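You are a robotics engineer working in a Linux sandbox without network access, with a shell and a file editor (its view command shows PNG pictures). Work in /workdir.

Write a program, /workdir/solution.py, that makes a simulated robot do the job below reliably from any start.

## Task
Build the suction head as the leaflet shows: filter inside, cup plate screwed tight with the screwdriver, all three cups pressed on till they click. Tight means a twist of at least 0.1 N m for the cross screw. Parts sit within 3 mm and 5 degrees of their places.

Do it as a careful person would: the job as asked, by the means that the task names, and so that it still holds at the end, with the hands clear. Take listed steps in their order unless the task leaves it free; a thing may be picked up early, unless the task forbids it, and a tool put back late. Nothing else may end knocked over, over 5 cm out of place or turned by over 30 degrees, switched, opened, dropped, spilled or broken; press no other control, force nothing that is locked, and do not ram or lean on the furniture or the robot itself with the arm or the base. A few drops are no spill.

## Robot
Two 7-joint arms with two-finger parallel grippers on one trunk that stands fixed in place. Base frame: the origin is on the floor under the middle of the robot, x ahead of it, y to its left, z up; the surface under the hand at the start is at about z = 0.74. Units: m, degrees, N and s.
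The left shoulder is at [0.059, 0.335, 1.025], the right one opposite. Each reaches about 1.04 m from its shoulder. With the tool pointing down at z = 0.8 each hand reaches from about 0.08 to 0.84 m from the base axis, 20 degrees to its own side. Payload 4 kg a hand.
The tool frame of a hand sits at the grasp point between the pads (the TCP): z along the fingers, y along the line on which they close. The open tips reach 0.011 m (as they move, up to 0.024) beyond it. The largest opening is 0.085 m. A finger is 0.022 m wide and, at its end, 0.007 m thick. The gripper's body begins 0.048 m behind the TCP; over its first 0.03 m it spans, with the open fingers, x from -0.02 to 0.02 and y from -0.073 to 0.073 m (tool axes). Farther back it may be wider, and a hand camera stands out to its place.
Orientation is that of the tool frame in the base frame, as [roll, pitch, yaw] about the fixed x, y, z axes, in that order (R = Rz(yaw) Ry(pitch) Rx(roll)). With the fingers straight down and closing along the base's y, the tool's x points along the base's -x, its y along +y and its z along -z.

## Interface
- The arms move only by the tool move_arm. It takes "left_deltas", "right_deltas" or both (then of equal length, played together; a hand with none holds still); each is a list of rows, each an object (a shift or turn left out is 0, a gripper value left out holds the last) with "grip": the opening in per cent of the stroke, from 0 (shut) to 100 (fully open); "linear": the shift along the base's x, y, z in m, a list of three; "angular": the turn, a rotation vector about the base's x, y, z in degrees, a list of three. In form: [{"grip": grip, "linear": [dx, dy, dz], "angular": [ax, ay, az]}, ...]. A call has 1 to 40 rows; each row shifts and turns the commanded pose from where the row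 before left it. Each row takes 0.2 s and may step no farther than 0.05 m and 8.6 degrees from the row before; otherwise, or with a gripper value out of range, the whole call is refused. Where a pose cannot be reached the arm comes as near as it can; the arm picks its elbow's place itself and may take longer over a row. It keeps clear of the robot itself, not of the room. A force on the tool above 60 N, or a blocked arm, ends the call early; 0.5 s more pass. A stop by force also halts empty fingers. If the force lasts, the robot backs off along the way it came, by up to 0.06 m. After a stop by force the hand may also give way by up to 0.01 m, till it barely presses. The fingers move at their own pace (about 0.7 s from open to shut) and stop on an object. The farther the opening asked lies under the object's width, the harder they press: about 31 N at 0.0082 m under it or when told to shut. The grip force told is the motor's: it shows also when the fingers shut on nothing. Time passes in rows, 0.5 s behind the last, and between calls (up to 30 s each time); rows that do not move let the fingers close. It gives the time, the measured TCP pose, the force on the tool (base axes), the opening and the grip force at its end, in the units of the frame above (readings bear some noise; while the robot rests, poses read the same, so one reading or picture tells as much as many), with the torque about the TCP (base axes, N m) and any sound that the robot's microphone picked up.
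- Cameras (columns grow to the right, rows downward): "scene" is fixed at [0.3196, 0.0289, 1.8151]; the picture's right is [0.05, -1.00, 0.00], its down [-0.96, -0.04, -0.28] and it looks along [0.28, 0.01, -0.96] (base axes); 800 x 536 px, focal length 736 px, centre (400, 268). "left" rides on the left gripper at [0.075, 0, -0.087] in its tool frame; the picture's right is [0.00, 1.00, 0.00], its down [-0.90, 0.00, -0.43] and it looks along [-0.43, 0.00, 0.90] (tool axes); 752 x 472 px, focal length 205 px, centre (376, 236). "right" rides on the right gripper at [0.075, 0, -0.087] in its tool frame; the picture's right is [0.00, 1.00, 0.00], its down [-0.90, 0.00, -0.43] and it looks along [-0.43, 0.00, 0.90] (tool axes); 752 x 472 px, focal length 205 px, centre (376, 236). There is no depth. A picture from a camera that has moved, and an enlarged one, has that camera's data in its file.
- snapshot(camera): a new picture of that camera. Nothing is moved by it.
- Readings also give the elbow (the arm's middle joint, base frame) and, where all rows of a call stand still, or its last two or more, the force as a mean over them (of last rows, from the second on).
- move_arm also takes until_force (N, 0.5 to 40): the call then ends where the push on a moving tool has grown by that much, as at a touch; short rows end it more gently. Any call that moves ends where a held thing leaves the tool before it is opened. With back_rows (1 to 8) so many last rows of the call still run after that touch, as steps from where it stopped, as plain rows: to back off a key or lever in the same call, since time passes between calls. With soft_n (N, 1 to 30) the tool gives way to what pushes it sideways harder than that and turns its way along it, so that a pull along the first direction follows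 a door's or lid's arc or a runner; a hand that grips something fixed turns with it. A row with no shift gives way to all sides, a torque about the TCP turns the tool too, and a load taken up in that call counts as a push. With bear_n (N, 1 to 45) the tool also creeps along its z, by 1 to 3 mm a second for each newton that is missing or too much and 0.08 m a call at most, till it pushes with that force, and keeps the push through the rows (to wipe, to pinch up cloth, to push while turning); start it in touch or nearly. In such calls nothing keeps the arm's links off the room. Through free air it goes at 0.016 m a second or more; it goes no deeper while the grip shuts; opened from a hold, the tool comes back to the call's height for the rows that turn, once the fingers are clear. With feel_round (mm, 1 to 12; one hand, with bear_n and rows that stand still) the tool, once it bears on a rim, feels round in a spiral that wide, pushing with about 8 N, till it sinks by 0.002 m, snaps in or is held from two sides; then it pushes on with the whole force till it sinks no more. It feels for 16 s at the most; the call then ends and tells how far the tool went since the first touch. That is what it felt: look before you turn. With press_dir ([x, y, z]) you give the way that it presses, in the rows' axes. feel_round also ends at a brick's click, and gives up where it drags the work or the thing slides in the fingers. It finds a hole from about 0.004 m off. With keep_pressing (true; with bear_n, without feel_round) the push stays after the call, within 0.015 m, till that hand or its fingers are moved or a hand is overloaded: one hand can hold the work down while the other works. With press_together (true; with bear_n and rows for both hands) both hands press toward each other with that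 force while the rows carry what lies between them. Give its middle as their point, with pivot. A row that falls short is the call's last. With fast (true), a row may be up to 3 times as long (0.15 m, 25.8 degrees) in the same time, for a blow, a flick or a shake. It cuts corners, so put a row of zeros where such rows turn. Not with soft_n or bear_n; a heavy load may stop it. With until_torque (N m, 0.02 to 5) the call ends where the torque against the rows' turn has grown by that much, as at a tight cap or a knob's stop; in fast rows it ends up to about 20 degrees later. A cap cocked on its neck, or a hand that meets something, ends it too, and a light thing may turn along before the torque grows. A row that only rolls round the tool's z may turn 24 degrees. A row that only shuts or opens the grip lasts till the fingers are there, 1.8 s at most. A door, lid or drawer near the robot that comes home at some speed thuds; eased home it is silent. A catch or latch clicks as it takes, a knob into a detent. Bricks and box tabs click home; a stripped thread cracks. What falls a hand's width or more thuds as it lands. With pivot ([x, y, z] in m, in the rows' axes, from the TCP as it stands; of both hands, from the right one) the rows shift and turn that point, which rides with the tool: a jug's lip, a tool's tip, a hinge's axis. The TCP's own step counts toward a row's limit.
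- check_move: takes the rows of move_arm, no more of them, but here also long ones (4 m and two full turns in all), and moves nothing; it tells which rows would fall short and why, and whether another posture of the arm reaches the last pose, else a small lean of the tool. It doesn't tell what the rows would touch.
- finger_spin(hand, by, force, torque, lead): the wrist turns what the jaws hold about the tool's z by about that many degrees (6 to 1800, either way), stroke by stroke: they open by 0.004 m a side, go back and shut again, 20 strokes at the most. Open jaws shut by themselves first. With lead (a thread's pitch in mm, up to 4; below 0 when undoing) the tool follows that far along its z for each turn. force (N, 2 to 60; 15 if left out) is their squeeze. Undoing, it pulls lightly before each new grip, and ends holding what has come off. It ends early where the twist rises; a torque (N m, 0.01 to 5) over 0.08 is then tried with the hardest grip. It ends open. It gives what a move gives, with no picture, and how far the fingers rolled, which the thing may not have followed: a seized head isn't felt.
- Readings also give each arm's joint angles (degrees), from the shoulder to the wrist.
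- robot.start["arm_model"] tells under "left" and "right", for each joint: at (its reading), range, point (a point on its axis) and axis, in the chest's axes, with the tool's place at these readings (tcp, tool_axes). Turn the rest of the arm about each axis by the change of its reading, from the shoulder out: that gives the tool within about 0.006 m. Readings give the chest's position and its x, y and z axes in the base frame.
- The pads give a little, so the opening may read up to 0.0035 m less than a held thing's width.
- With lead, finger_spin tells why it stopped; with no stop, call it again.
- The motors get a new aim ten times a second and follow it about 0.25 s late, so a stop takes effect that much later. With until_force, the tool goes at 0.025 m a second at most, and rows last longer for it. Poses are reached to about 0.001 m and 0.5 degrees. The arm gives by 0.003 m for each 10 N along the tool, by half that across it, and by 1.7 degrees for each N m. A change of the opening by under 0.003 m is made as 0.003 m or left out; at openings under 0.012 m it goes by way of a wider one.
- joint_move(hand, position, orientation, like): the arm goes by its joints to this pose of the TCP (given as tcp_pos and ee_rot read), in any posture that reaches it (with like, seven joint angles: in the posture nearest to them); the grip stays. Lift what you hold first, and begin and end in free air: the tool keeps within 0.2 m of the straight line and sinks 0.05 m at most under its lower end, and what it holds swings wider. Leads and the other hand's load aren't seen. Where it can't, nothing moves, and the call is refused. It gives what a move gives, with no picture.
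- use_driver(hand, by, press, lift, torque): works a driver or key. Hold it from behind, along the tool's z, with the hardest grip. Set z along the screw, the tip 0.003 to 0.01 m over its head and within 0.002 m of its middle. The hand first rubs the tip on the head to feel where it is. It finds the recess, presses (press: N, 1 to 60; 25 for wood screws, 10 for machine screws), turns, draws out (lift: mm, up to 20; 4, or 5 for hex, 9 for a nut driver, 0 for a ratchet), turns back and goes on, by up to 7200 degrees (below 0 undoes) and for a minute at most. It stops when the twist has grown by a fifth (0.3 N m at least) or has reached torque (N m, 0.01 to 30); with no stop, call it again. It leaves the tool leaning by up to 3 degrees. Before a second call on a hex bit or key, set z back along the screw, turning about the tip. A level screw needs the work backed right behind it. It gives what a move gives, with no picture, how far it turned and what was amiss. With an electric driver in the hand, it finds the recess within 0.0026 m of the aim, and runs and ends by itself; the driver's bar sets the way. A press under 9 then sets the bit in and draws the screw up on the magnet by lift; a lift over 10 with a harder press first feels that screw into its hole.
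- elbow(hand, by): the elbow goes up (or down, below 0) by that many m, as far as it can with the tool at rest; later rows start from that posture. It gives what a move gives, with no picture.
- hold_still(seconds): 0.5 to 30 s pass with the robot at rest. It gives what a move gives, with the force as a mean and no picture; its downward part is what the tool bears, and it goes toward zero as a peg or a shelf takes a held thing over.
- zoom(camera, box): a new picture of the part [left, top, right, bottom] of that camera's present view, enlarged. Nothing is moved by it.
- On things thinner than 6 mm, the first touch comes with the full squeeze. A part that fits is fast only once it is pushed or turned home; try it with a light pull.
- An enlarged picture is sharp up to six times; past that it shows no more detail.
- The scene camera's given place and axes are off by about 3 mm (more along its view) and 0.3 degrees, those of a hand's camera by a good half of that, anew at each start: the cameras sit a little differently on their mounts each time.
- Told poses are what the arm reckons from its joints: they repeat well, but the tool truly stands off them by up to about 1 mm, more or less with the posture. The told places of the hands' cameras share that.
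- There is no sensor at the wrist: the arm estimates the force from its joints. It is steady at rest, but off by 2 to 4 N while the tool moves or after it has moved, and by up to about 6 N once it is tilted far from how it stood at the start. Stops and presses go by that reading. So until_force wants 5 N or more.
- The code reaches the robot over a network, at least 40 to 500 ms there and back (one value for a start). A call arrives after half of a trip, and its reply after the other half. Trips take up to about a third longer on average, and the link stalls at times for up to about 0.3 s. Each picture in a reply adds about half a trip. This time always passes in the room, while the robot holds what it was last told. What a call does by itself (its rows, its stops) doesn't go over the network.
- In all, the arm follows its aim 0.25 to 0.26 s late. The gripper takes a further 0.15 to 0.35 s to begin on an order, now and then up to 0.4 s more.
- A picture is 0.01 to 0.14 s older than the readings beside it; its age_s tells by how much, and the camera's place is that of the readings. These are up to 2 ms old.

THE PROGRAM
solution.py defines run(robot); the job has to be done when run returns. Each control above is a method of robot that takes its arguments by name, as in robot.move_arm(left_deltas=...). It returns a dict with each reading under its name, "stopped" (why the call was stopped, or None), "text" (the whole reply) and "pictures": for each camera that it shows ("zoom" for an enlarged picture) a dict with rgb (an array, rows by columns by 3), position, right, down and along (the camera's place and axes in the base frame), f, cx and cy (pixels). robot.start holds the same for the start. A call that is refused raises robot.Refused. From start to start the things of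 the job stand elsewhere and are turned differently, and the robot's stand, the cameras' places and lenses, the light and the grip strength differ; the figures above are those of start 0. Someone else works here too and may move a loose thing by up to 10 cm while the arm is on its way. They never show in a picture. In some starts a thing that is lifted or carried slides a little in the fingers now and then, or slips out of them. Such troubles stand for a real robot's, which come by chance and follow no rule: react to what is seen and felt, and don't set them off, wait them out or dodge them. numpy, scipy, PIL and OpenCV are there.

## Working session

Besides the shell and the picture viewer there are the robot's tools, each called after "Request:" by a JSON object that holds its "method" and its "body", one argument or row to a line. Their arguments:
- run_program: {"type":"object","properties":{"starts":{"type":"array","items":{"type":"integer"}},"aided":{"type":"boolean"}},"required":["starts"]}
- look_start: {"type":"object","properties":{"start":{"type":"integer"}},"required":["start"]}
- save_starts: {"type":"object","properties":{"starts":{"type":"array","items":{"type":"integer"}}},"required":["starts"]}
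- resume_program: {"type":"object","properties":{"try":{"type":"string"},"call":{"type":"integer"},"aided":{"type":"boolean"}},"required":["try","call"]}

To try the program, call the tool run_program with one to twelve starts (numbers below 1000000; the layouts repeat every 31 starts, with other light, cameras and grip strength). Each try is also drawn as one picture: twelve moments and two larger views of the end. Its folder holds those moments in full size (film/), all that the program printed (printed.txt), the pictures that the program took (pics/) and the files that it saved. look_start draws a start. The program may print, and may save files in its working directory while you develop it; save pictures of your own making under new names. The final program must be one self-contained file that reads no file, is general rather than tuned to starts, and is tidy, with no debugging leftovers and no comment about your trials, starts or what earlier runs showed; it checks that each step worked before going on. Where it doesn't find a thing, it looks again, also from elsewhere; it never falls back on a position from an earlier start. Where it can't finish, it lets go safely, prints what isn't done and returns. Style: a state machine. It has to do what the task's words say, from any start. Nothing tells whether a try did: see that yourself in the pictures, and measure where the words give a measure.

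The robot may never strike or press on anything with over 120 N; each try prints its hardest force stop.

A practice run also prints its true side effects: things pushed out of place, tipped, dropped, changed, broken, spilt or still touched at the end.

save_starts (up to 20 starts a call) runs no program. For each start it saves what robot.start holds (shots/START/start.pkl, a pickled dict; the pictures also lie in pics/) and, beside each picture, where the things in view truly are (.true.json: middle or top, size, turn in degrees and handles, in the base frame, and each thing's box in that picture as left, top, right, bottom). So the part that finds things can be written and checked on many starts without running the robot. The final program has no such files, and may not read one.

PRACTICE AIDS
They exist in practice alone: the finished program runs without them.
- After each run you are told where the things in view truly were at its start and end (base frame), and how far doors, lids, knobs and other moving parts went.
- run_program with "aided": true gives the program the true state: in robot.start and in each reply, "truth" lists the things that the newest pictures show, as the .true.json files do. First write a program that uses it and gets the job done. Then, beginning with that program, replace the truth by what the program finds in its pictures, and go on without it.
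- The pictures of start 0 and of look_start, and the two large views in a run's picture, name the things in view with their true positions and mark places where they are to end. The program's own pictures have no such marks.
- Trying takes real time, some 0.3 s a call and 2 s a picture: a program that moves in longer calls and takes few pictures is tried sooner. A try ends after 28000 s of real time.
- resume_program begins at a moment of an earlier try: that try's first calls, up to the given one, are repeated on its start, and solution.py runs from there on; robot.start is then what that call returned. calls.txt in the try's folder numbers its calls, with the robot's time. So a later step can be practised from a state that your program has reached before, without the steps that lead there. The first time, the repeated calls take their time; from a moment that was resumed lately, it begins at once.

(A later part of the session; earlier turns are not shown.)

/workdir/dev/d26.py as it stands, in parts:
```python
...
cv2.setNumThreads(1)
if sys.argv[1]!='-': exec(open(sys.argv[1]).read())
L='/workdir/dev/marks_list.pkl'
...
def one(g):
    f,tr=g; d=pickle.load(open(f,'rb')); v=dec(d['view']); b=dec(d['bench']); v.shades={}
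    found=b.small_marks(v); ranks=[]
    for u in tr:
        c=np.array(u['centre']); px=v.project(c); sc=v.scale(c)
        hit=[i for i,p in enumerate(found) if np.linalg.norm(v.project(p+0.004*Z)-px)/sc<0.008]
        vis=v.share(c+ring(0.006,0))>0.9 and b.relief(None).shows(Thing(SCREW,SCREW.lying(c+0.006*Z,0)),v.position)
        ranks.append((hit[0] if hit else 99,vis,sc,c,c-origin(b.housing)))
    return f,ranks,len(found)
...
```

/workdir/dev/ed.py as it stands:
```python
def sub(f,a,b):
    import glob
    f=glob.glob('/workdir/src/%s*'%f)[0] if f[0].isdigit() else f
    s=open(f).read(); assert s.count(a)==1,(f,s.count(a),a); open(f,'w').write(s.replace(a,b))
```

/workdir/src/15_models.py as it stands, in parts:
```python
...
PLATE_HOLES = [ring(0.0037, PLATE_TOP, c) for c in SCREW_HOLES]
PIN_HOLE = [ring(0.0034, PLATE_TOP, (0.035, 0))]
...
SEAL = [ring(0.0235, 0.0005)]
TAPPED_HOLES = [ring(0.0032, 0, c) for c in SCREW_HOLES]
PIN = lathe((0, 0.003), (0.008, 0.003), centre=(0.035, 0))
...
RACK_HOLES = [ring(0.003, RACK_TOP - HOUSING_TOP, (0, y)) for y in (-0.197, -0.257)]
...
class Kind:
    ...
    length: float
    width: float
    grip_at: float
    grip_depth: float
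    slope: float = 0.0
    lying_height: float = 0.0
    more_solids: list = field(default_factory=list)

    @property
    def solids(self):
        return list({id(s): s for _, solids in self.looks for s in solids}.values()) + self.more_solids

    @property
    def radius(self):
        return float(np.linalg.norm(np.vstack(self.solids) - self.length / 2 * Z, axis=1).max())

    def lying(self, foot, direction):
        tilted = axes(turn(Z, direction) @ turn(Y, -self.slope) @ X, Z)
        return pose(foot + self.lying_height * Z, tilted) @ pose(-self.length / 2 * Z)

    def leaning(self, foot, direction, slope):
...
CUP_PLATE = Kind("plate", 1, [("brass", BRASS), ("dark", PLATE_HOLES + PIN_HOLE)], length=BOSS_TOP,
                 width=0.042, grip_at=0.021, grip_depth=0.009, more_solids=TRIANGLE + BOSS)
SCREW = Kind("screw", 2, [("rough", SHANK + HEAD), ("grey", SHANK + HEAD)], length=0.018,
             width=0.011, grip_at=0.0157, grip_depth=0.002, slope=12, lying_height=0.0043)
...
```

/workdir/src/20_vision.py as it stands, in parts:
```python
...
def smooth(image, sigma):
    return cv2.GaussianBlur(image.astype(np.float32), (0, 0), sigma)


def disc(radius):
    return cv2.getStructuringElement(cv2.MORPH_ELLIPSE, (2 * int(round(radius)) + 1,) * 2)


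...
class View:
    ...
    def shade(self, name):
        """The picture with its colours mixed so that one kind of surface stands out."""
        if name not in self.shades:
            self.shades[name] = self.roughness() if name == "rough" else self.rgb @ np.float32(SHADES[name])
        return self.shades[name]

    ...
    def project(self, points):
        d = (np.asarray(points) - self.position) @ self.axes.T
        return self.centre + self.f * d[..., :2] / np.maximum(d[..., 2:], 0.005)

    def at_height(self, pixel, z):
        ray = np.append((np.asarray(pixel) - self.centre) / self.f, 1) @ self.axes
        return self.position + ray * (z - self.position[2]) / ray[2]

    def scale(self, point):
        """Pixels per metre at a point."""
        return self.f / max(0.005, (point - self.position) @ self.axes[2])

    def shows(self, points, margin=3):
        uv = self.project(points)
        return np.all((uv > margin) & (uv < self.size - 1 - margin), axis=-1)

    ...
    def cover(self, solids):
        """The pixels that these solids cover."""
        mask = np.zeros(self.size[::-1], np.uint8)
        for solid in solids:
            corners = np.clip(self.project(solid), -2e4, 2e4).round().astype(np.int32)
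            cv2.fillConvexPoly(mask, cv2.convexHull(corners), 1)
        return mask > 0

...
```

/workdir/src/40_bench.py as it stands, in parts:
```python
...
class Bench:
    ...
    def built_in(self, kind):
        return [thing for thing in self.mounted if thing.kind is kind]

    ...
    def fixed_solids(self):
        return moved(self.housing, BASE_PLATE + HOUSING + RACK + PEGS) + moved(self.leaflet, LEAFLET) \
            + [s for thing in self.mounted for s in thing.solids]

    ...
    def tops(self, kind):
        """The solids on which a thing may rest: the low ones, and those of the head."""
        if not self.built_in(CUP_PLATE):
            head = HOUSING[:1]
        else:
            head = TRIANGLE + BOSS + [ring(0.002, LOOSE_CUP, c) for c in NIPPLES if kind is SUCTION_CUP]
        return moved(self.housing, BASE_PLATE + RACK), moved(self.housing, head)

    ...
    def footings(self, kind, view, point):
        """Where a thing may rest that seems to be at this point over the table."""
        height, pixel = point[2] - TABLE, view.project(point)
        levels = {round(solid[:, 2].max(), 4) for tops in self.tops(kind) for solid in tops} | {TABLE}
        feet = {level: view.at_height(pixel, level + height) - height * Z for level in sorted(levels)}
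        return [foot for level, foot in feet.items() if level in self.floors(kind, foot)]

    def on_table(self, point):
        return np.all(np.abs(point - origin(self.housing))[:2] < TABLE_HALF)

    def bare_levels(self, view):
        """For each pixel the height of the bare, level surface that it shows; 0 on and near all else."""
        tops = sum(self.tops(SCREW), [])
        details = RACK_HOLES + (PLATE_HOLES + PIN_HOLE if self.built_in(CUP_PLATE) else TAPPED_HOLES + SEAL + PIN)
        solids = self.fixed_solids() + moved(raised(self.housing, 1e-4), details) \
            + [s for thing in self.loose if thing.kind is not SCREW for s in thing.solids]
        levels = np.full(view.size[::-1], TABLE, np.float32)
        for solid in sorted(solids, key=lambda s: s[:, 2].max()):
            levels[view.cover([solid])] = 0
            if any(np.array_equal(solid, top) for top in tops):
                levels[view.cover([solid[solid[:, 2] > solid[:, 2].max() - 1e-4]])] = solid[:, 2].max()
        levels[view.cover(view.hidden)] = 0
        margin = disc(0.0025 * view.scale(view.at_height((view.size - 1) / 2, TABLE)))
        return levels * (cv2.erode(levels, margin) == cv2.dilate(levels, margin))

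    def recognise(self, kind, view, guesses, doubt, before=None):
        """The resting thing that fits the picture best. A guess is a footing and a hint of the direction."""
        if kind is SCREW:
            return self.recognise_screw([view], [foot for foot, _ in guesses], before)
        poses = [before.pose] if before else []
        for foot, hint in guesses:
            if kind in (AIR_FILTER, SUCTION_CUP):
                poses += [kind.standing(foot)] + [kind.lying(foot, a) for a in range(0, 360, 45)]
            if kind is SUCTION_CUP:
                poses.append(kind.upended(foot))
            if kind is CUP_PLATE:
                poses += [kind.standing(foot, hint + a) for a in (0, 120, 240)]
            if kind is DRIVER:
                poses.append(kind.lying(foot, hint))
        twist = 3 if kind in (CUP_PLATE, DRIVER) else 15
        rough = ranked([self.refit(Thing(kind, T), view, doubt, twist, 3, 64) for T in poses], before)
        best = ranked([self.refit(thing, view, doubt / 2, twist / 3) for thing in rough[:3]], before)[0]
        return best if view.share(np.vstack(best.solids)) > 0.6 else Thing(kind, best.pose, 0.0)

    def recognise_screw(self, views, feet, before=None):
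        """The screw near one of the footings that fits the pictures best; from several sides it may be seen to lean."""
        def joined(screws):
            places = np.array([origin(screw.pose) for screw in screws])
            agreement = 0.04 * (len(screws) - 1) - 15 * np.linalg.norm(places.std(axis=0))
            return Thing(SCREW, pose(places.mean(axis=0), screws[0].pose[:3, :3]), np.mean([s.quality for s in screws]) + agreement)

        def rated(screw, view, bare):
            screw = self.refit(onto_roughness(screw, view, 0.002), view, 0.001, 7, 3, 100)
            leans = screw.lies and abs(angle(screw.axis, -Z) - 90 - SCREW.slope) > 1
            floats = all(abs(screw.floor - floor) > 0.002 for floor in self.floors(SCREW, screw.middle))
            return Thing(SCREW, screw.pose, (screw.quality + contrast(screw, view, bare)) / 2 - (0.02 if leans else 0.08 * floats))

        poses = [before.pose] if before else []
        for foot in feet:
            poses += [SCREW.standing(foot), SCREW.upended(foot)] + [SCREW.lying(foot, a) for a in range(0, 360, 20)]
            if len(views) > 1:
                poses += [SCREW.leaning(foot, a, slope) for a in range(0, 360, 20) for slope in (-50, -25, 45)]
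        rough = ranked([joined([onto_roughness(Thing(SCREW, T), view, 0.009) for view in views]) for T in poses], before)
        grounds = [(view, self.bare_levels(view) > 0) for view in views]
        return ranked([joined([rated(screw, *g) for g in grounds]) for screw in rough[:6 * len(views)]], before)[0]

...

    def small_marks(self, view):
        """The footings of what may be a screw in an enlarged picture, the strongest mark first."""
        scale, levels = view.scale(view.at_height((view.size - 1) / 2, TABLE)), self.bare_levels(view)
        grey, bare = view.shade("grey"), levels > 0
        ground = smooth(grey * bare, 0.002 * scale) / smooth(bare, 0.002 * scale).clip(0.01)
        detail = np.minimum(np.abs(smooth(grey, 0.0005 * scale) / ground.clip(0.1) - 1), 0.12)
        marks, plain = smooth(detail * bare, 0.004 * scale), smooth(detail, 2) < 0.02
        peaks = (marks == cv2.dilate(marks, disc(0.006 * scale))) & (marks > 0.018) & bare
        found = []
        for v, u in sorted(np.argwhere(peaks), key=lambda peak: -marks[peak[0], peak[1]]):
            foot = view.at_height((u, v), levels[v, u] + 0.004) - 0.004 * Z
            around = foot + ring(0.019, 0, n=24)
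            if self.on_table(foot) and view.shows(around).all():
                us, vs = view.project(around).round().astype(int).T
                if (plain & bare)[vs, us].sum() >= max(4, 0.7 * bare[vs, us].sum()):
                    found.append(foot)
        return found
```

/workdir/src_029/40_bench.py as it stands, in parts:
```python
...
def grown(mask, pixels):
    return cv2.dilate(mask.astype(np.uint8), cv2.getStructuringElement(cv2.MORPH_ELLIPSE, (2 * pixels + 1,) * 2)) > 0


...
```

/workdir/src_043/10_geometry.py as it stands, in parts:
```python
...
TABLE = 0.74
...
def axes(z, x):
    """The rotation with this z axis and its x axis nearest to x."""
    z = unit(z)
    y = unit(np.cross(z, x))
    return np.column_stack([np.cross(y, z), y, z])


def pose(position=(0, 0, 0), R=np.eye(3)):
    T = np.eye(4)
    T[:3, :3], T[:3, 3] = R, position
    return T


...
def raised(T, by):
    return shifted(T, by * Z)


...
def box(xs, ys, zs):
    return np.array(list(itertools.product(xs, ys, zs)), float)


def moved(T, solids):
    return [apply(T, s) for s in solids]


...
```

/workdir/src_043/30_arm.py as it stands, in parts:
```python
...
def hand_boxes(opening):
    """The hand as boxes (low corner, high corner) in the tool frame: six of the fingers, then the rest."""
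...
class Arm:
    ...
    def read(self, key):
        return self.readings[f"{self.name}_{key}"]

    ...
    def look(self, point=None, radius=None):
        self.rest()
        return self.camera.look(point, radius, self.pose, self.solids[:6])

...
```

View /workdir/v/a.png

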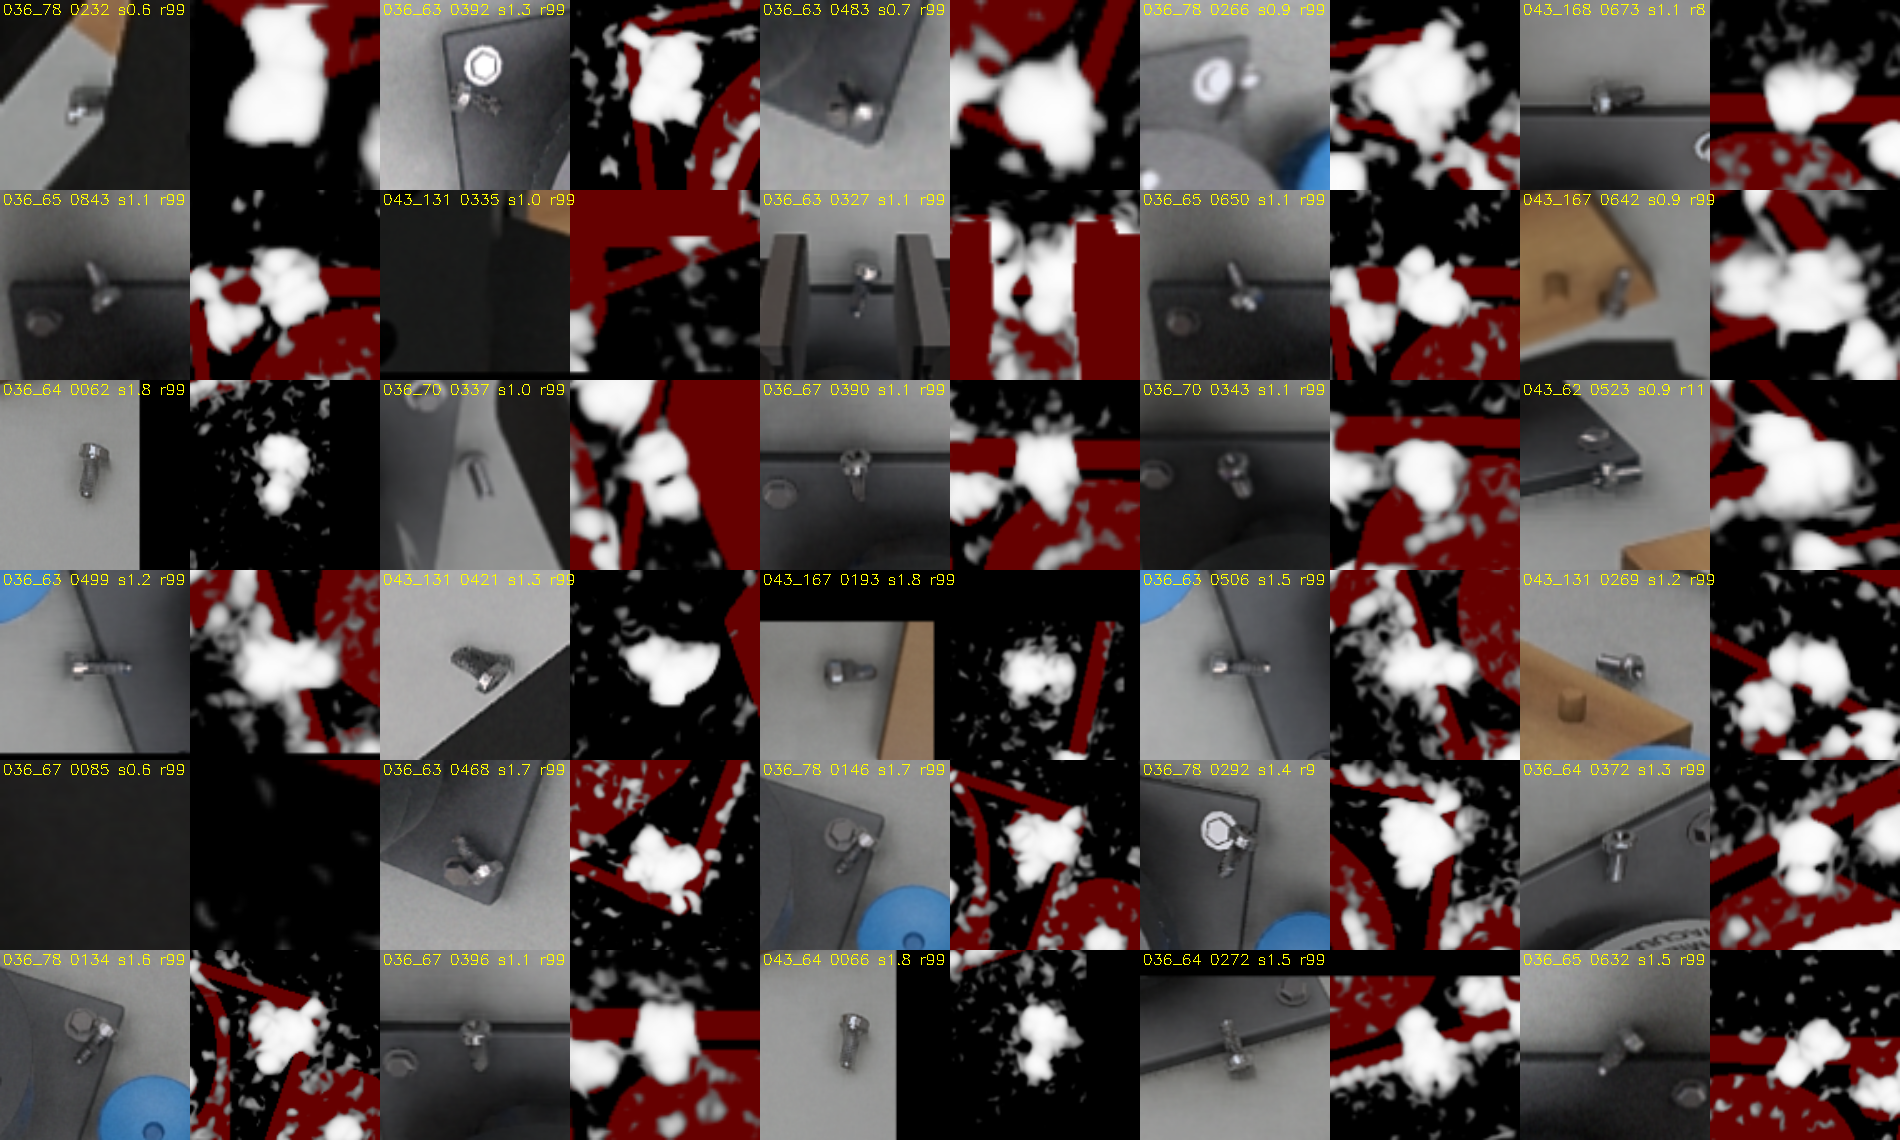

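```bash
cd /workdir; python3 - <<'EOF'
exec(open('/workdir/dev/ed.py').read())
s=open('src/40_bench.py').read()
a=s.index('    def bare_levels(self'); b=s.index('    def recognise(self, kind')
s=s[:a]+'''    def bare(self, view):
        """The pixels that show the table, the low fixtures or the head's level tops, away from all else."""
        low, high = self.tops(SCREW)
        details = RACK_HOLES + (PLATE_HOLES + PIN_HOLE if self.built_in(CUP_PLATE) else TAPPED_HOLES + SEAL + PIN)
        solids = self.fixed_solids() + moved(raised(self.housing, 1e-4), details) \\
            + [s for thing in self.loose if thing.kind is not SCREW for s in thing.solids]
        bare = np.ones(view.size[::-1], bool)
        for solid in sorted(solids, key=lambda s: s[:, 2].max()):
            bare[view.cover([solid])] = any(np.array_equal(solid, top) for top in low)
            if any(np.array_equal(solid, top) for top in high):
                bare[view.cover([solid[solid[:, 2] > solid[:, 2].max() - 1e-4]])] = True
        return ~grown(~bare | view.cover(view.hidden), 0.0025 * view.table_scale)

'''+s[b:]
a=s.index('    def small_marks(self')
s=s[:a]+'''    def small_marks(self, view):
        """For each rough spot in an enlarged picture, the strongest first: the footings of a screw that may lie there."""
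        marks = smooth(view.shade("rough") ** POW * self.bare(view), SIG * view.table_scale)
        peaks = np.argwhere((marks == cv2.dilate(marks, disc(0.006 * view.table_scale))) & (marks > THR))
        points = [view.at_height((u, v), TABLE + 0.004) for v, u in sorted(peaks, key=lambda p: -marks[p[0], p[1]])]
        return [feet for point in points if self.on_table(point) and (feet := self.footings(SCREW, view, point))]
'''
s=s.replace('self.bare_levels(view) > 0','self.bare(view)')
open('src/40_bench.py','w').write(s)
sub('20','''    def shows(self, points, margin=3):''','''    @property
    def table_scale(self):
        return self.scale(self.at_height((self.size - 1) / 2, TABLE))

    def shows(self, points, margin=3):''')
sub('30','self.pose, self.solids[:6])','self.pose, self.solids[:7])')
sub('dev/d26.py',"if np.linalg.norm(v.project(p+0.004*Z)-px)/sc<0.008]","if np.linalg.norm(v.project(p[0]+0.004*Z)-px)/sc<0.009]")
sub('dev/d26.py',"if sys.argv[1]!='-': exec(open(sys.argv[1]).read())","POW,SIG,THR=eval(sys.argv[1])")
sub('dev/d26.py',"    found=b.small_marks(v)","""    if v.position[2]<1.3:
        R=v.axes.T@np.array([[0,1,0],[-0.9,0,-0.43],[-0.43,0,0.9]]); T=pose(v.position-R@[0.075,0,-0.087],R)
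        v.hidden=v.hidden+moved(T,[box(*hand_boxes(0.085)[6].T)])
    found=b.small_marks(v)""")
EOF
export OMP_NUM_THREADS=1 OPENBLAS_NUM_THREADS=1; for p in "(6,0.003,0.05)" "(2,0.003,0.1)" "(20,0.003,0.03)" "(6,0.002,0.1)" "(6,0.004,0.05)"; do echo $p; python3 dev/d26.py "$p" m1; done
```

```text
(6,0.003,0.05)
hand open 50 rank<1 36 <3 49 <5 49 found 49
hand near 113 rank<1 81 <3 92 <5 96 found 97
scene open 78 rank<1 69 <3 78 <5 78 found 78
scene near 57 rank<1 39 <3 55 <5 56 found 56
views 405 marks per view 4.82
(2,0.003,0.1)
hand open 50 rank<1 35 <3 49 <5 49 found 49
hand near 113 rank<1 80 <3 88 <5 91 found 93
scene open 78 rank<1 64 <3 78 <5 78 found 78
scene near 57 rank<1 44 <3 54 <5 54 found 55
views 405 marks per view 4.98
(20,0.003,0.03)
hand open 50 rank<1 36 <3 48 <5 48 found 48
hand near 113 rank<1 80 <3 100 <5 100 found 100
scene open 78 rank<1 70 <3 78 <5 78 found 78
scene near 57 rank<1 38 <3 54 <5 56 found 57
views 405 marks per view 4.51
(6,0.002,0.1)
hand open 50 rank<1 36 <3 49 <5 49 found 49
hand near 113 rank<1 78 <3 94 <5 96 found 100
scene open 78 rank<1 71 <3 78 <5 78 found 78
scene near 57 rank<1 38 <3 56 <5 56 found 56
views 405 marks per view 4.8
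(6,0.004,0.05)
hand open 50 rank<1 36 <3 50 <5 50 found 50
hand near 113 rank<1 87 <3 97 <5 98 found 98
scene open 78 rank<1 63 <3 78 <5 78 found 78
scene near 57 rank<1 45 <3 54 <5 55 found 56
views 405 marks per view 4.71
```

```bash
cd /workdir; wc -l src/*; cat src/40_bench.py
```

```text
  152 src/10_geometry.py
  142 src/15_models.py
  230 src/20_vision.py
  278 src/30_arm.py
  325 src/40_bench.py
  206 src/50_planner.py
  453 src/60_hands.py
  205 src/70_job.py
 1991 total

# -------------------------------------------------------------------- the bench

class Relief:
    """A map of how high things stand on the table, to keep hands and loads clear of them.

    What is wholly above the ceiling counts as a roof, under which a hand may creep.
    """
    CORNER, CELL, SHAPE = np.array([0.05, -0.7]), 0.001, (1100, 1500)
    MARGINS = (0.001, 0.003, 0.006, 0.012)

    def __init__(self, solids, ceiling):
        self.solids, self.ceiling, self.maps = sorted(solids, key=lambda s: s[:, 2].max()), ceiling, {}

    def cells(self, points):
        return ((points[..., :2] - self.CORNER) / self.CELL).round().astype(np.int32)

    def height(self, points, margin=0, roofless=False):
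        """The greatest height within the margin round each point."""
        if (margin, roofless) not in self.maps:
            image = np.full(self.SHAPE, TABLE, np.float32)
            for solid in self.solids:
                if not roofless or solid[:, 2].min() < self.ceiling:
                    corners = cv2.convexHull(self.cells(solid)[:, ::-1].copy())
                    cv2.fillConvexPoly(image, corners, float(max(TABLE, solid[:, 2].max())))
            self.maps[margin, roofless] = cv2.dilate(image, disc(margin / self.CELL))
        cells = np.clip(self.cells(points), 0, np.array(self.SHAPE) - 1)
        return self.maps[margin, roofless][cells[..., 0], cells[..., 1]]

    def free(self, points, margin, creeping):
        """Which of the points keep this margin from all that stands on the table."""
        z = points[..., 2] + 1e-4
        free = z >= self.height(points, margin)
        return free | (z < self.ceiling - margin) & (z >= self.height(points, margin, True)) if creeping else free

    def roofed(self, points, margin):
        """Those of the points that have the roof over them, give or take the margin."""
        low = points[points[:, 2] < self.ceiling - margin]
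        return low[self.height(low, margin) > self.height(low, margin, True)]

    def lift(self, points, clearance):
        """How far the points have to rise to clear all that stands near them."""
        return float((self.height(points, self.MARGINS[-1]) + clearance - points[:, 2]).max())

    def shows(self, thing, eye):
        """Whether nearly all of a thing can be seen from the eye."""
        rays = np.linspace(np.vstack(thing.solids)[::5], eye, 80)[3:]
        return np.mean(self.free(rays, self.MARGINS[0], True).all(axis=0)) > 0.9

    def room(self, points, creeping=False):
        """The widest of the margins that all the points keep."""
        return max(itertools.takewhile(lambda margin: self.free(points, margin, creeping).all(), self.MARGINS), default=0.0)


def best_place(view, tint, marks, gaps, z, xs, ys, yaws):
    """The level pose at which the marks show this tint and the gaps do not, and how well."""
    image, best = np.clip(view.tint(tint), 0, 0.8), (pose(), -1.0)
    grid = np.stack([*np.meshgrid(xs, ys), np.full((len(ys), len(xs)), z)], axis=-1)

    def mean_at(points):
        pixels = [view.project(grid + p).astype(np.float32) for p in points]
        return np.mean([cv2.remap(image, uv[..., 0], uv[..., 1], cv2.INTER_LINEAR) for uv in pixels], axis=0)

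    for yaw in yaws:
        match = mean_at(marks @ turn(Z, yaw).T) - mean_at(gaps @ turn(Z, yaw).T)
        if match.max() > best[1]:
            best = pose(grid[np.unravel_index(match.argmax(), match.shape)], turn(Z, yaw)), float(match.max())
    return best


def likely_poses(views, tint, marks, around, reach, doubt, face_up):
    """Of many random poses near a point, those at which the marks show this tint most in all the pictures."""
    R = Rotation.random(int(8e7 * reach ** 2), 0).as_matrix()
    R = R[R[:, 2, 2] > 0] if face_up else R
    places = around + np.random.default_rng(0).uniform(-reach, reach, (len(R), 3))
    points, votes = marks @ R.transpose(0, 2, 1) + places[:, None], 0
    for view in views:
        image, scale = np.clip(view.tint(tint), 0, 1), view.scale(around)
        image = smooth(image, 0.6 * doubt * scale) - smooth(image, 2.5 * doubt * scale)
        pixels = np.clip(view.project(points), 0, view.size - 1).astype(int)
        votes = votes + image[pixels[..., 1], pixels[..., 0]].mean(axis=1)
    return [pose(places[i], R[i]) for i in np.argsort(-votes)[:200]]


def onto_roughness(screw, view, reach):
    """The screw, slid level to where it covers the most roughness; that amount is its quality."""
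    scale, inside = view.scale(screw.middle), view.cover(screw.solids).astype(np.uint8)
    if not inside.any():
        return Thing(SCREW, screw.pose, 0.0)
    (u, v, width, height), r = cv2.boundingRect(inside), int(reach * scale)
    image = np.pad(view.shade("rough"), r)[v:v + height + 2 * r, u:u + width + 2 * r] - np.float32(0.45)
    sums = cv2.matchTemplate(image, np.float32(inside[v:v + height, u:u + width]), cv2.TM_CCORR)
    _, most, _, pixel = cv2.minMaxLoc(sums)
    there = view.at_height(view.project(screw.middle) + pixel - r, screw.middle[2])
    return Thing(SCREW, shifted(screw.pose, there - screw.middle), most / (6e-5 * scale ** 2))


def contrast(screw, view, bare):
    """How much rougher a screw's pixels are than those round them; it counts less in front of known things."""
    image, scale, inside = view.shade("rough"), view.scale(screw.middle), view.cover(screw.solids)
    if not inside.any():
        return 0.0
    around = grown(inside, 0.006 * scale) & ~grown(inside, 0.0015 * scale)
    return float(image[inside].mean() - image[around].mean()) * min(1.0, 0.5 + bare[inside].mean())


def ranked(things, before):
    """Fitted things, the best first; in doubt a thing lies or stands as it was seen before."""
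    return sorted(things, key=lambda t: -t.quality - (0.08 if before and abs(before.axis[2] - t.axis[2]) < 0.5 else 0))


def find_housing(view):
    """The pose of the housing's top, known by its red seal and its holes."""
    T, match = best_place(view, "red", ring(0.0222, 0, n=16), np.vstack([ring(r, 0, n=8) for r in (0.015, 0.029)]),
                          TABLE + HOUSING_TOP, np.arange(0.35, 0.8, 0.0015), np.arange(-0.35, 0.45, 0.0015), [0])
    if match < 0.15:
        raise Setback("the housing is not to be seen")
    return fit([view], [("red", SEAL), ("dark", TAPPED_HOLES)], T, (0.002, 0.002, 0), (0, 0, 2), rounds=5)[0]


def find_leaflet(view):
    T, match = best_place(view, "blue", LEAFLET_PRINT, LEAFLET_PRINT + 0.025 * Y, TABLE,
                          np.arange(0.7, 1.1, 0.004), np.arange(-0.4, 0.55, 0.004), np.arange(-24, 25, 3))
    if match < 0.3:
        raise Setback("the leaflet is not to be seen")
    return T


class Bench:
    """What is known of the work place: the fixtures, the head so far, and the loose things."""
    LEAST_QUALITY = {AIR_FILTER: 0.45, CUP_PLATE: 0.45, SCREW: 0.37, SUCTION_CUP: 0.45, DRIVER: 0.35}

    def __init__(self, housing, leaflet):
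        self.housing, self.leaflet = housing, leaflet
        self.mounted, self.loose, self.misses = [], [], []

    def all(self, kind):
        return [thing for thing in self.loose if thing.kind is kind]

    def built_in(self, kind):
        return [thing for thing in self.mounted if thing.kind is kind]

    def unseen(self, kind):
        return kind.count - len(self.built_in(kind)) - len(self.all(kind))

    def forget(self, thing):
        self.loose = [other for other in self.loose if other is not thing]

    def note(self, thing):
        """Lists a thing that fits its picture, in place of one at its spot or else of the one seen longest ago."""
        if thing.quality < self.LEAST_QUALITY[thing.kind]:
            return False
        for other in self.all(thing.kind):
            if apart(other.middle, thing.middle) < 0.6 * thing.kind.radius:
                self.forget(other)
        self.loose.append(thing)
        if self.unseen(thing.kind) < 0:
            self.forget(self.all(thing.kind)[0])
        return True

    def seats(self, kind):
        """The poses in which the parts of a kind belong; the screws as they stand before they are driven."""
        places = {AIR_FILTER: [-FILTER_DEPTH * Z], CUP_PLATE: [0 * Z], SCREW: SCREW_HOLES, SUCTION_CUP: NIPPLES + CUP_SEAT * Z}
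        return [self.housing @ pose(place) for place in places[kind]]

    def free_seats(self, kind):
        return [seat for seat in self.seats(kind)
                if all(apart(origin(seat), thing.middle) > 0.02 for thing in self.built_in(kind))]

    def fixed_solids(self):
        return moved(self.housing, BASE_PLATE + HOUSING + RACK + PEGS) + moved(self.leaflet, LEAFLET) \
            + [s for thing in self.mounted for s in thing.solids]

    def relief(self, without=None, more=()):
        loose = [s for thing in self.loose if thing is not without for s in thing.solids]
        return Relief([*self.fixed_solids(), *loose, *more], origin(self.housing)[2] - 0.001)

    def tops(self, kind):
        """The solids on which a thing may rest: the low ones, and those of the head."""
        if not self.built_in(CUP_PLATE):
            head = HOUSING[:1]
        else:
            head = TRIANGLE + BOSS + [ring(0.002, LOOSE_CUP, c) for c in NIPPLES if kind is SUCTION_CUP]
        return moved(self.housing, BASE_PLATE + RACK), moved(self.housing, head)

    def floors(self, kind, point):
        """The levels on which a thing may rest at this place."""
        def inside(solid):
            return cv2.pointPolygonTest(cv2.convexHull(solid[:, :2].astype(np.float32)), point[:2].tolist(), True)

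        low, high = self.tops(kind)
        leeway = 0.002 if kind is SCREW else 0.006
        levels = {round(solid[:, 2].max(), 4) for solid in low + high if inside(solid) > -leeway}
        return levels if any(inside(solid) > leeway for solid in low) else levels | {TABLE}

    def footings(self, kind, view, point):
        """Where a thing may rest that seems to be at this point over the table."""
        height, pixel = point[2] - TABLE, view.project(point)
        levels = {round(solid[:, 2].max(), 4) for tops in self.tops(kind) for solid in tops} | {TABLE}
        feet = {level: view.at_height(pixel, level + height) - height * Z for level in sorted(levels)}
        return [foot for level, foot in feet.items() if level in self.floors(kind, foot)]

    def on_table(self, point):
        return np.all(np.abs(point - origin(self.housing))[:2] < TABLE_HALF)

    def bare(self, view):
        """The pixels that show the table, the low fixtures or the head's level tops, away from all else."""
        low, high = self.tops(SCREW)
        details = RACK_HOLES + (PLATE_HOLES + PIN_HOLE if self.built_in(CUP_PLATE) else TAPPED_HOLES + SEAL + PIN)
        solids = self.fixed_solids() + moved(raised(self.housing, 1e-4), details) \
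            + [s for thing in self.loose if thing.kind is not SCREW for s in thing.solids]
        bare = np.ones(view.size[::-1], bool)
        for solid in sorted(solids, key=lambda s: s[:, 2].max()):
            bare[view.cover([solid])] = any(np.array_equal(solid, top) for top in low)
            if any(np.array_equal(solid, top) for top in high):
                bare[view.cover([solid[solid[:, 2] > solid[:, 2].max() - 1e-4]])] = True
        return ~grown(~bare | view.cover(view.hidden), 0.0025 * view.table_scale)

    def recognise(self, kind, view, guesses, doubt, before=None):
        """The resting thing that fits the picture best. A guess is a footing and a hint of the direction."""
        if kind is SCREW:
            return self.recognise_screw([view], [foot for foot, _ in guesses], before)
        poses = [before.pose] if before else []
        for foot, hint in guesses:
            if kind in (AIR_FILTER, SUCTION_CUP):
                poses += [kind.standing(foot)] + [kind.lying(foot, a) for a in range(0, 360, 45)]
            if kind is SUCTION_CUP:
                poses.append(kind.upended(foot))
            if kind is CUP_PLATE:
                poses += [kind.standing(foot, hint + a) for a in (0, 120, 240)]
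            if kind is DRIVER:
                poses.append(kind.lying(foot, hint))
        twist = 3 if kind in (CUP_PLATE, DRIVER) else 15
        rough = ranked([self.refit(Thing(kind, T), view, doubt, twist, 3, 64) for T in poses], before)
        best = ranked([self.refit(thing, view, doubt / 2, twist / 3) for thing in rough[:3]], before)[0]
        return best if view.share(np.vstack(best.solids)) > 0.6 else Thing(kind, best.pose, 0.0)

    def recognise_screw(self, views, feet, before=None):
        """The screw near one of the footings that fits the pictures best; from several sides it may be seen to lean."""
        def joined(screws):
            places = np.array([origin(screw.pose) for screw in screws])
            agreement = 0.04 * (len(screws) - 1) - 15 * np.linalg.norm(places.std(axis=0))
            return Thing(SCREW, pose(places.mean(axis=0), screws[0].pose[:3, :3]), np.mean([s.quality for s in screws]) + agreement)

        def rated(screw, view, bare):
            screw = self.refit(onto_roughness(screw, view, 0.002), view, 0.001, 7, 3, 100)
            leans = screw.lies and abs(angle(screw.axis, -Z) - 90 - SCREW.slope) > 1
            floats = all(abs(screw.floor - floor) > 0.002 for floor in self.floors(SCREW, screw.middle))
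            return Thing(SCREW, screw.pose, (screw.quality + contrast(screw, view, bare)) / 2 - (0.02 if leans else 0.08 * floats))

        poses = [before.pose] if before else []
        for foot in feet:
            poses += [SCREW.standing(foot), SCREW.upended(foot)] + [SCREW.lying(foot, a) for a in range(0, 360, 20)]
            if len(views) > 1:
                poses += [SCREW.leaning(foot, a, slope) for a in range(0, 360, 20) for slope in (-50, -25, 45)]
        rough = ranked([joined([onto_roughness(Thing(SCREW, T), view, 0.009) for view in views]) for T in poses], before)
        grounds = [(view, self.bare(view)) for view in views]
        return ranked([joined([rated(screw, *g) for g in grounds]) for screw in rough[:6 * len(views)]], before)[0]

    def recognise_leaning(self, level, views):
        """The thing, tilted any way, that fits pictures from several sides best; level is how it seemed to rest."""
        kind, to_middle = level.kind, pose(level.kind.length / 2 * Z)
        if kind is SCREW:
            floors = set().union(*(self.floors(kind, level.middle + offset) for offset in probing(0.007, 1)))
            return self.recognise_screw(views, [np.append(level.middle[:2], floor) for floor in floors])
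        looks = [(name, moved(inverse(to_middle), solids)) for name, solids in kind.looks]
        name, solids = ("green", moved(inverse(to_middle), GREEN_ENDS)) if kind is DRIVER else looks[0]
        marks, doubt = np.array([solid.mean(axis=0) for solid in solids]), min(kind.radius / 4, 0.007)
        starts = likely_poses(views, name, marks, level.middle, min(kind.radius, 0.07), doubt, kind in (CUP_PLATE, AIR_FILTER))
        leeway = np.array([[doubt] * 3, [min(15, np.degrees(doubt / kind.radius) * 1.5)] * 3])
        rough = sorted((fit(views, looks, T, *leeway, rounds=2, tries=64) for T in starts), key=lambda r: -r[1])
        T, quality = max((fit(views, looks, T, *leeway / 2, rounds=5) for T, _ in rough[:8]), key=lambda r: r[1])
        return self.settled(Thing(kind, T @ inverse(to_middle), quality))

    def settled(self, thing):
        """Heights are hard to measure: a thing that was fitted as nearly resting level does so."""
        kind, ends = thing.kind, np.outer([0, thing.kind.length], Z)
        degrees, distance = (14, 0.007) if kind is DRIVER else (3, 0.004)
        for floor in self.floors(kind, thing.middle):
            foot, yaw = np.append(thing.middle[:2], floor), bearing(thing.pose[:3, 0])
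            for T in (kind.lying(foot, bearing(thing.axis)), kind.standing(foot, yaw), kind.upended(foot)):
                if angle(T[:3, 2], thing.axis) < degrees and np.abs(apply(T - thing.pose, ends)).max() < distance:
                    return Thing(kind, T, thing.quality)
        return thing

    def refit(self, thing, view, doubt, twist, rounds=4, tries=160):
        """Fits a thing that rests on a level surface anew."""
        kind, looks = thing.kind, thing.kind.looks
        if kind is not CUP_PLATE and not thing.lies:
            return Thing(kind, *fit([view], looks, thing.pose, (doubt, doubt, 0), rounds=rounds, tries=tries))
        to_middle = pose(kind.length / 2 * Z)
        looks = [(name, moved(inverse(to_middle), solids)) for name, solids in looks]
        frame = axes(Z, X if thing.upright else thing.axis)
        T, quality = fit([view], looks, thing.pose @ to_middle, (doubt, doubt, 0),
                         (0, twist / 2 if kind is SUCTION_CUP else 0, twist), frame, rounds=rounds, tries=tries)
        return Thing(kind, T @ inverse(to_middle), quality)

    def coloured_spots(self, view, passed_over):
        """What may be a filter, plate, cup or screwdriver in a picture: its kind and guesses of its place."""
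        known = [s for thing in self.built_in(SUCTION_CUP) + passed_over for s in thing.solids]
        free = ~grown(view.cover(known + view.hidden + moved(self.leaflet, LEAFLET)), 3)

        def spots(mask, height, least, most):
            return [p for p in view.spots(mask & free, TABLE + height, least, most) if self.on_table(p)][:6]

        rack = grown(view.cover(moved(self.housing, RACK + PEGS)), 5)
        warm = view.tint("orange") > np.where(rack, 0.72, 0.3)
        brass = spots((view.tint("brass") > 0.35) & ~rack, 0.015, 0.004, 0.013)
        green = spots(view.tint("green") > 0.4, 0.017, 0.005, 0.02)
        found = [(SUCTION_CUP, [(p, None)]) for p in spots(view.tint("blue") > 0.5, 0.028, 0.009, 0.03)]
        found += [(AIR_FILTER, [(p, None)]) for p in spots(warm, 0.025, 0.011, 0.026)]
        found.append((CUP_PLATE, [((a + b) / 2 + 0.029 * np.cross(Z, unit(b - a)), bearing(b - a) - 90)
                                  for a, b in itertools.permutations(brass, 2) if 0.07 < apart(a, b) < 0.12]))
        found.append((DRIVER, [(a - 0.012 * unit(b - a), bearing(b - a))
                               for a, b in itertools.permutations(green, 2) if abs(apart(a, b) - 0.079) < 0.012]))
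        found = [(kind, [(foot, hint) for point, hint in guesses for foot in self.footings(kind, view, point)])
                 for kind, guesses in found if len(self.built_in(kind)) < kind.count]
        return [(kind, guesses) for kind, guesses in found if guesses]

    def small_marks(self, view):
        """For each rough spot in an enlarged picture, the strongest first: the footings of a screw that may lie there."""
        marks = smooth(view.shade("rough") ** POW * self.bare(view), SIG * view.table_scale)
        peaks = np.argwhere((marks == cv2.dilate(marks, disc(0.006 * view.table_scale))) & (marks > THR))
        points = [view.at_height((u, v), TABLE + 0.004) for v, u in sorted(peaks, key=lambda p: -marks[p[0], p[1]])]
        return [feet for point in points if self.on_table(point) and (feet := self.footings(SCREW, view, point))]
```

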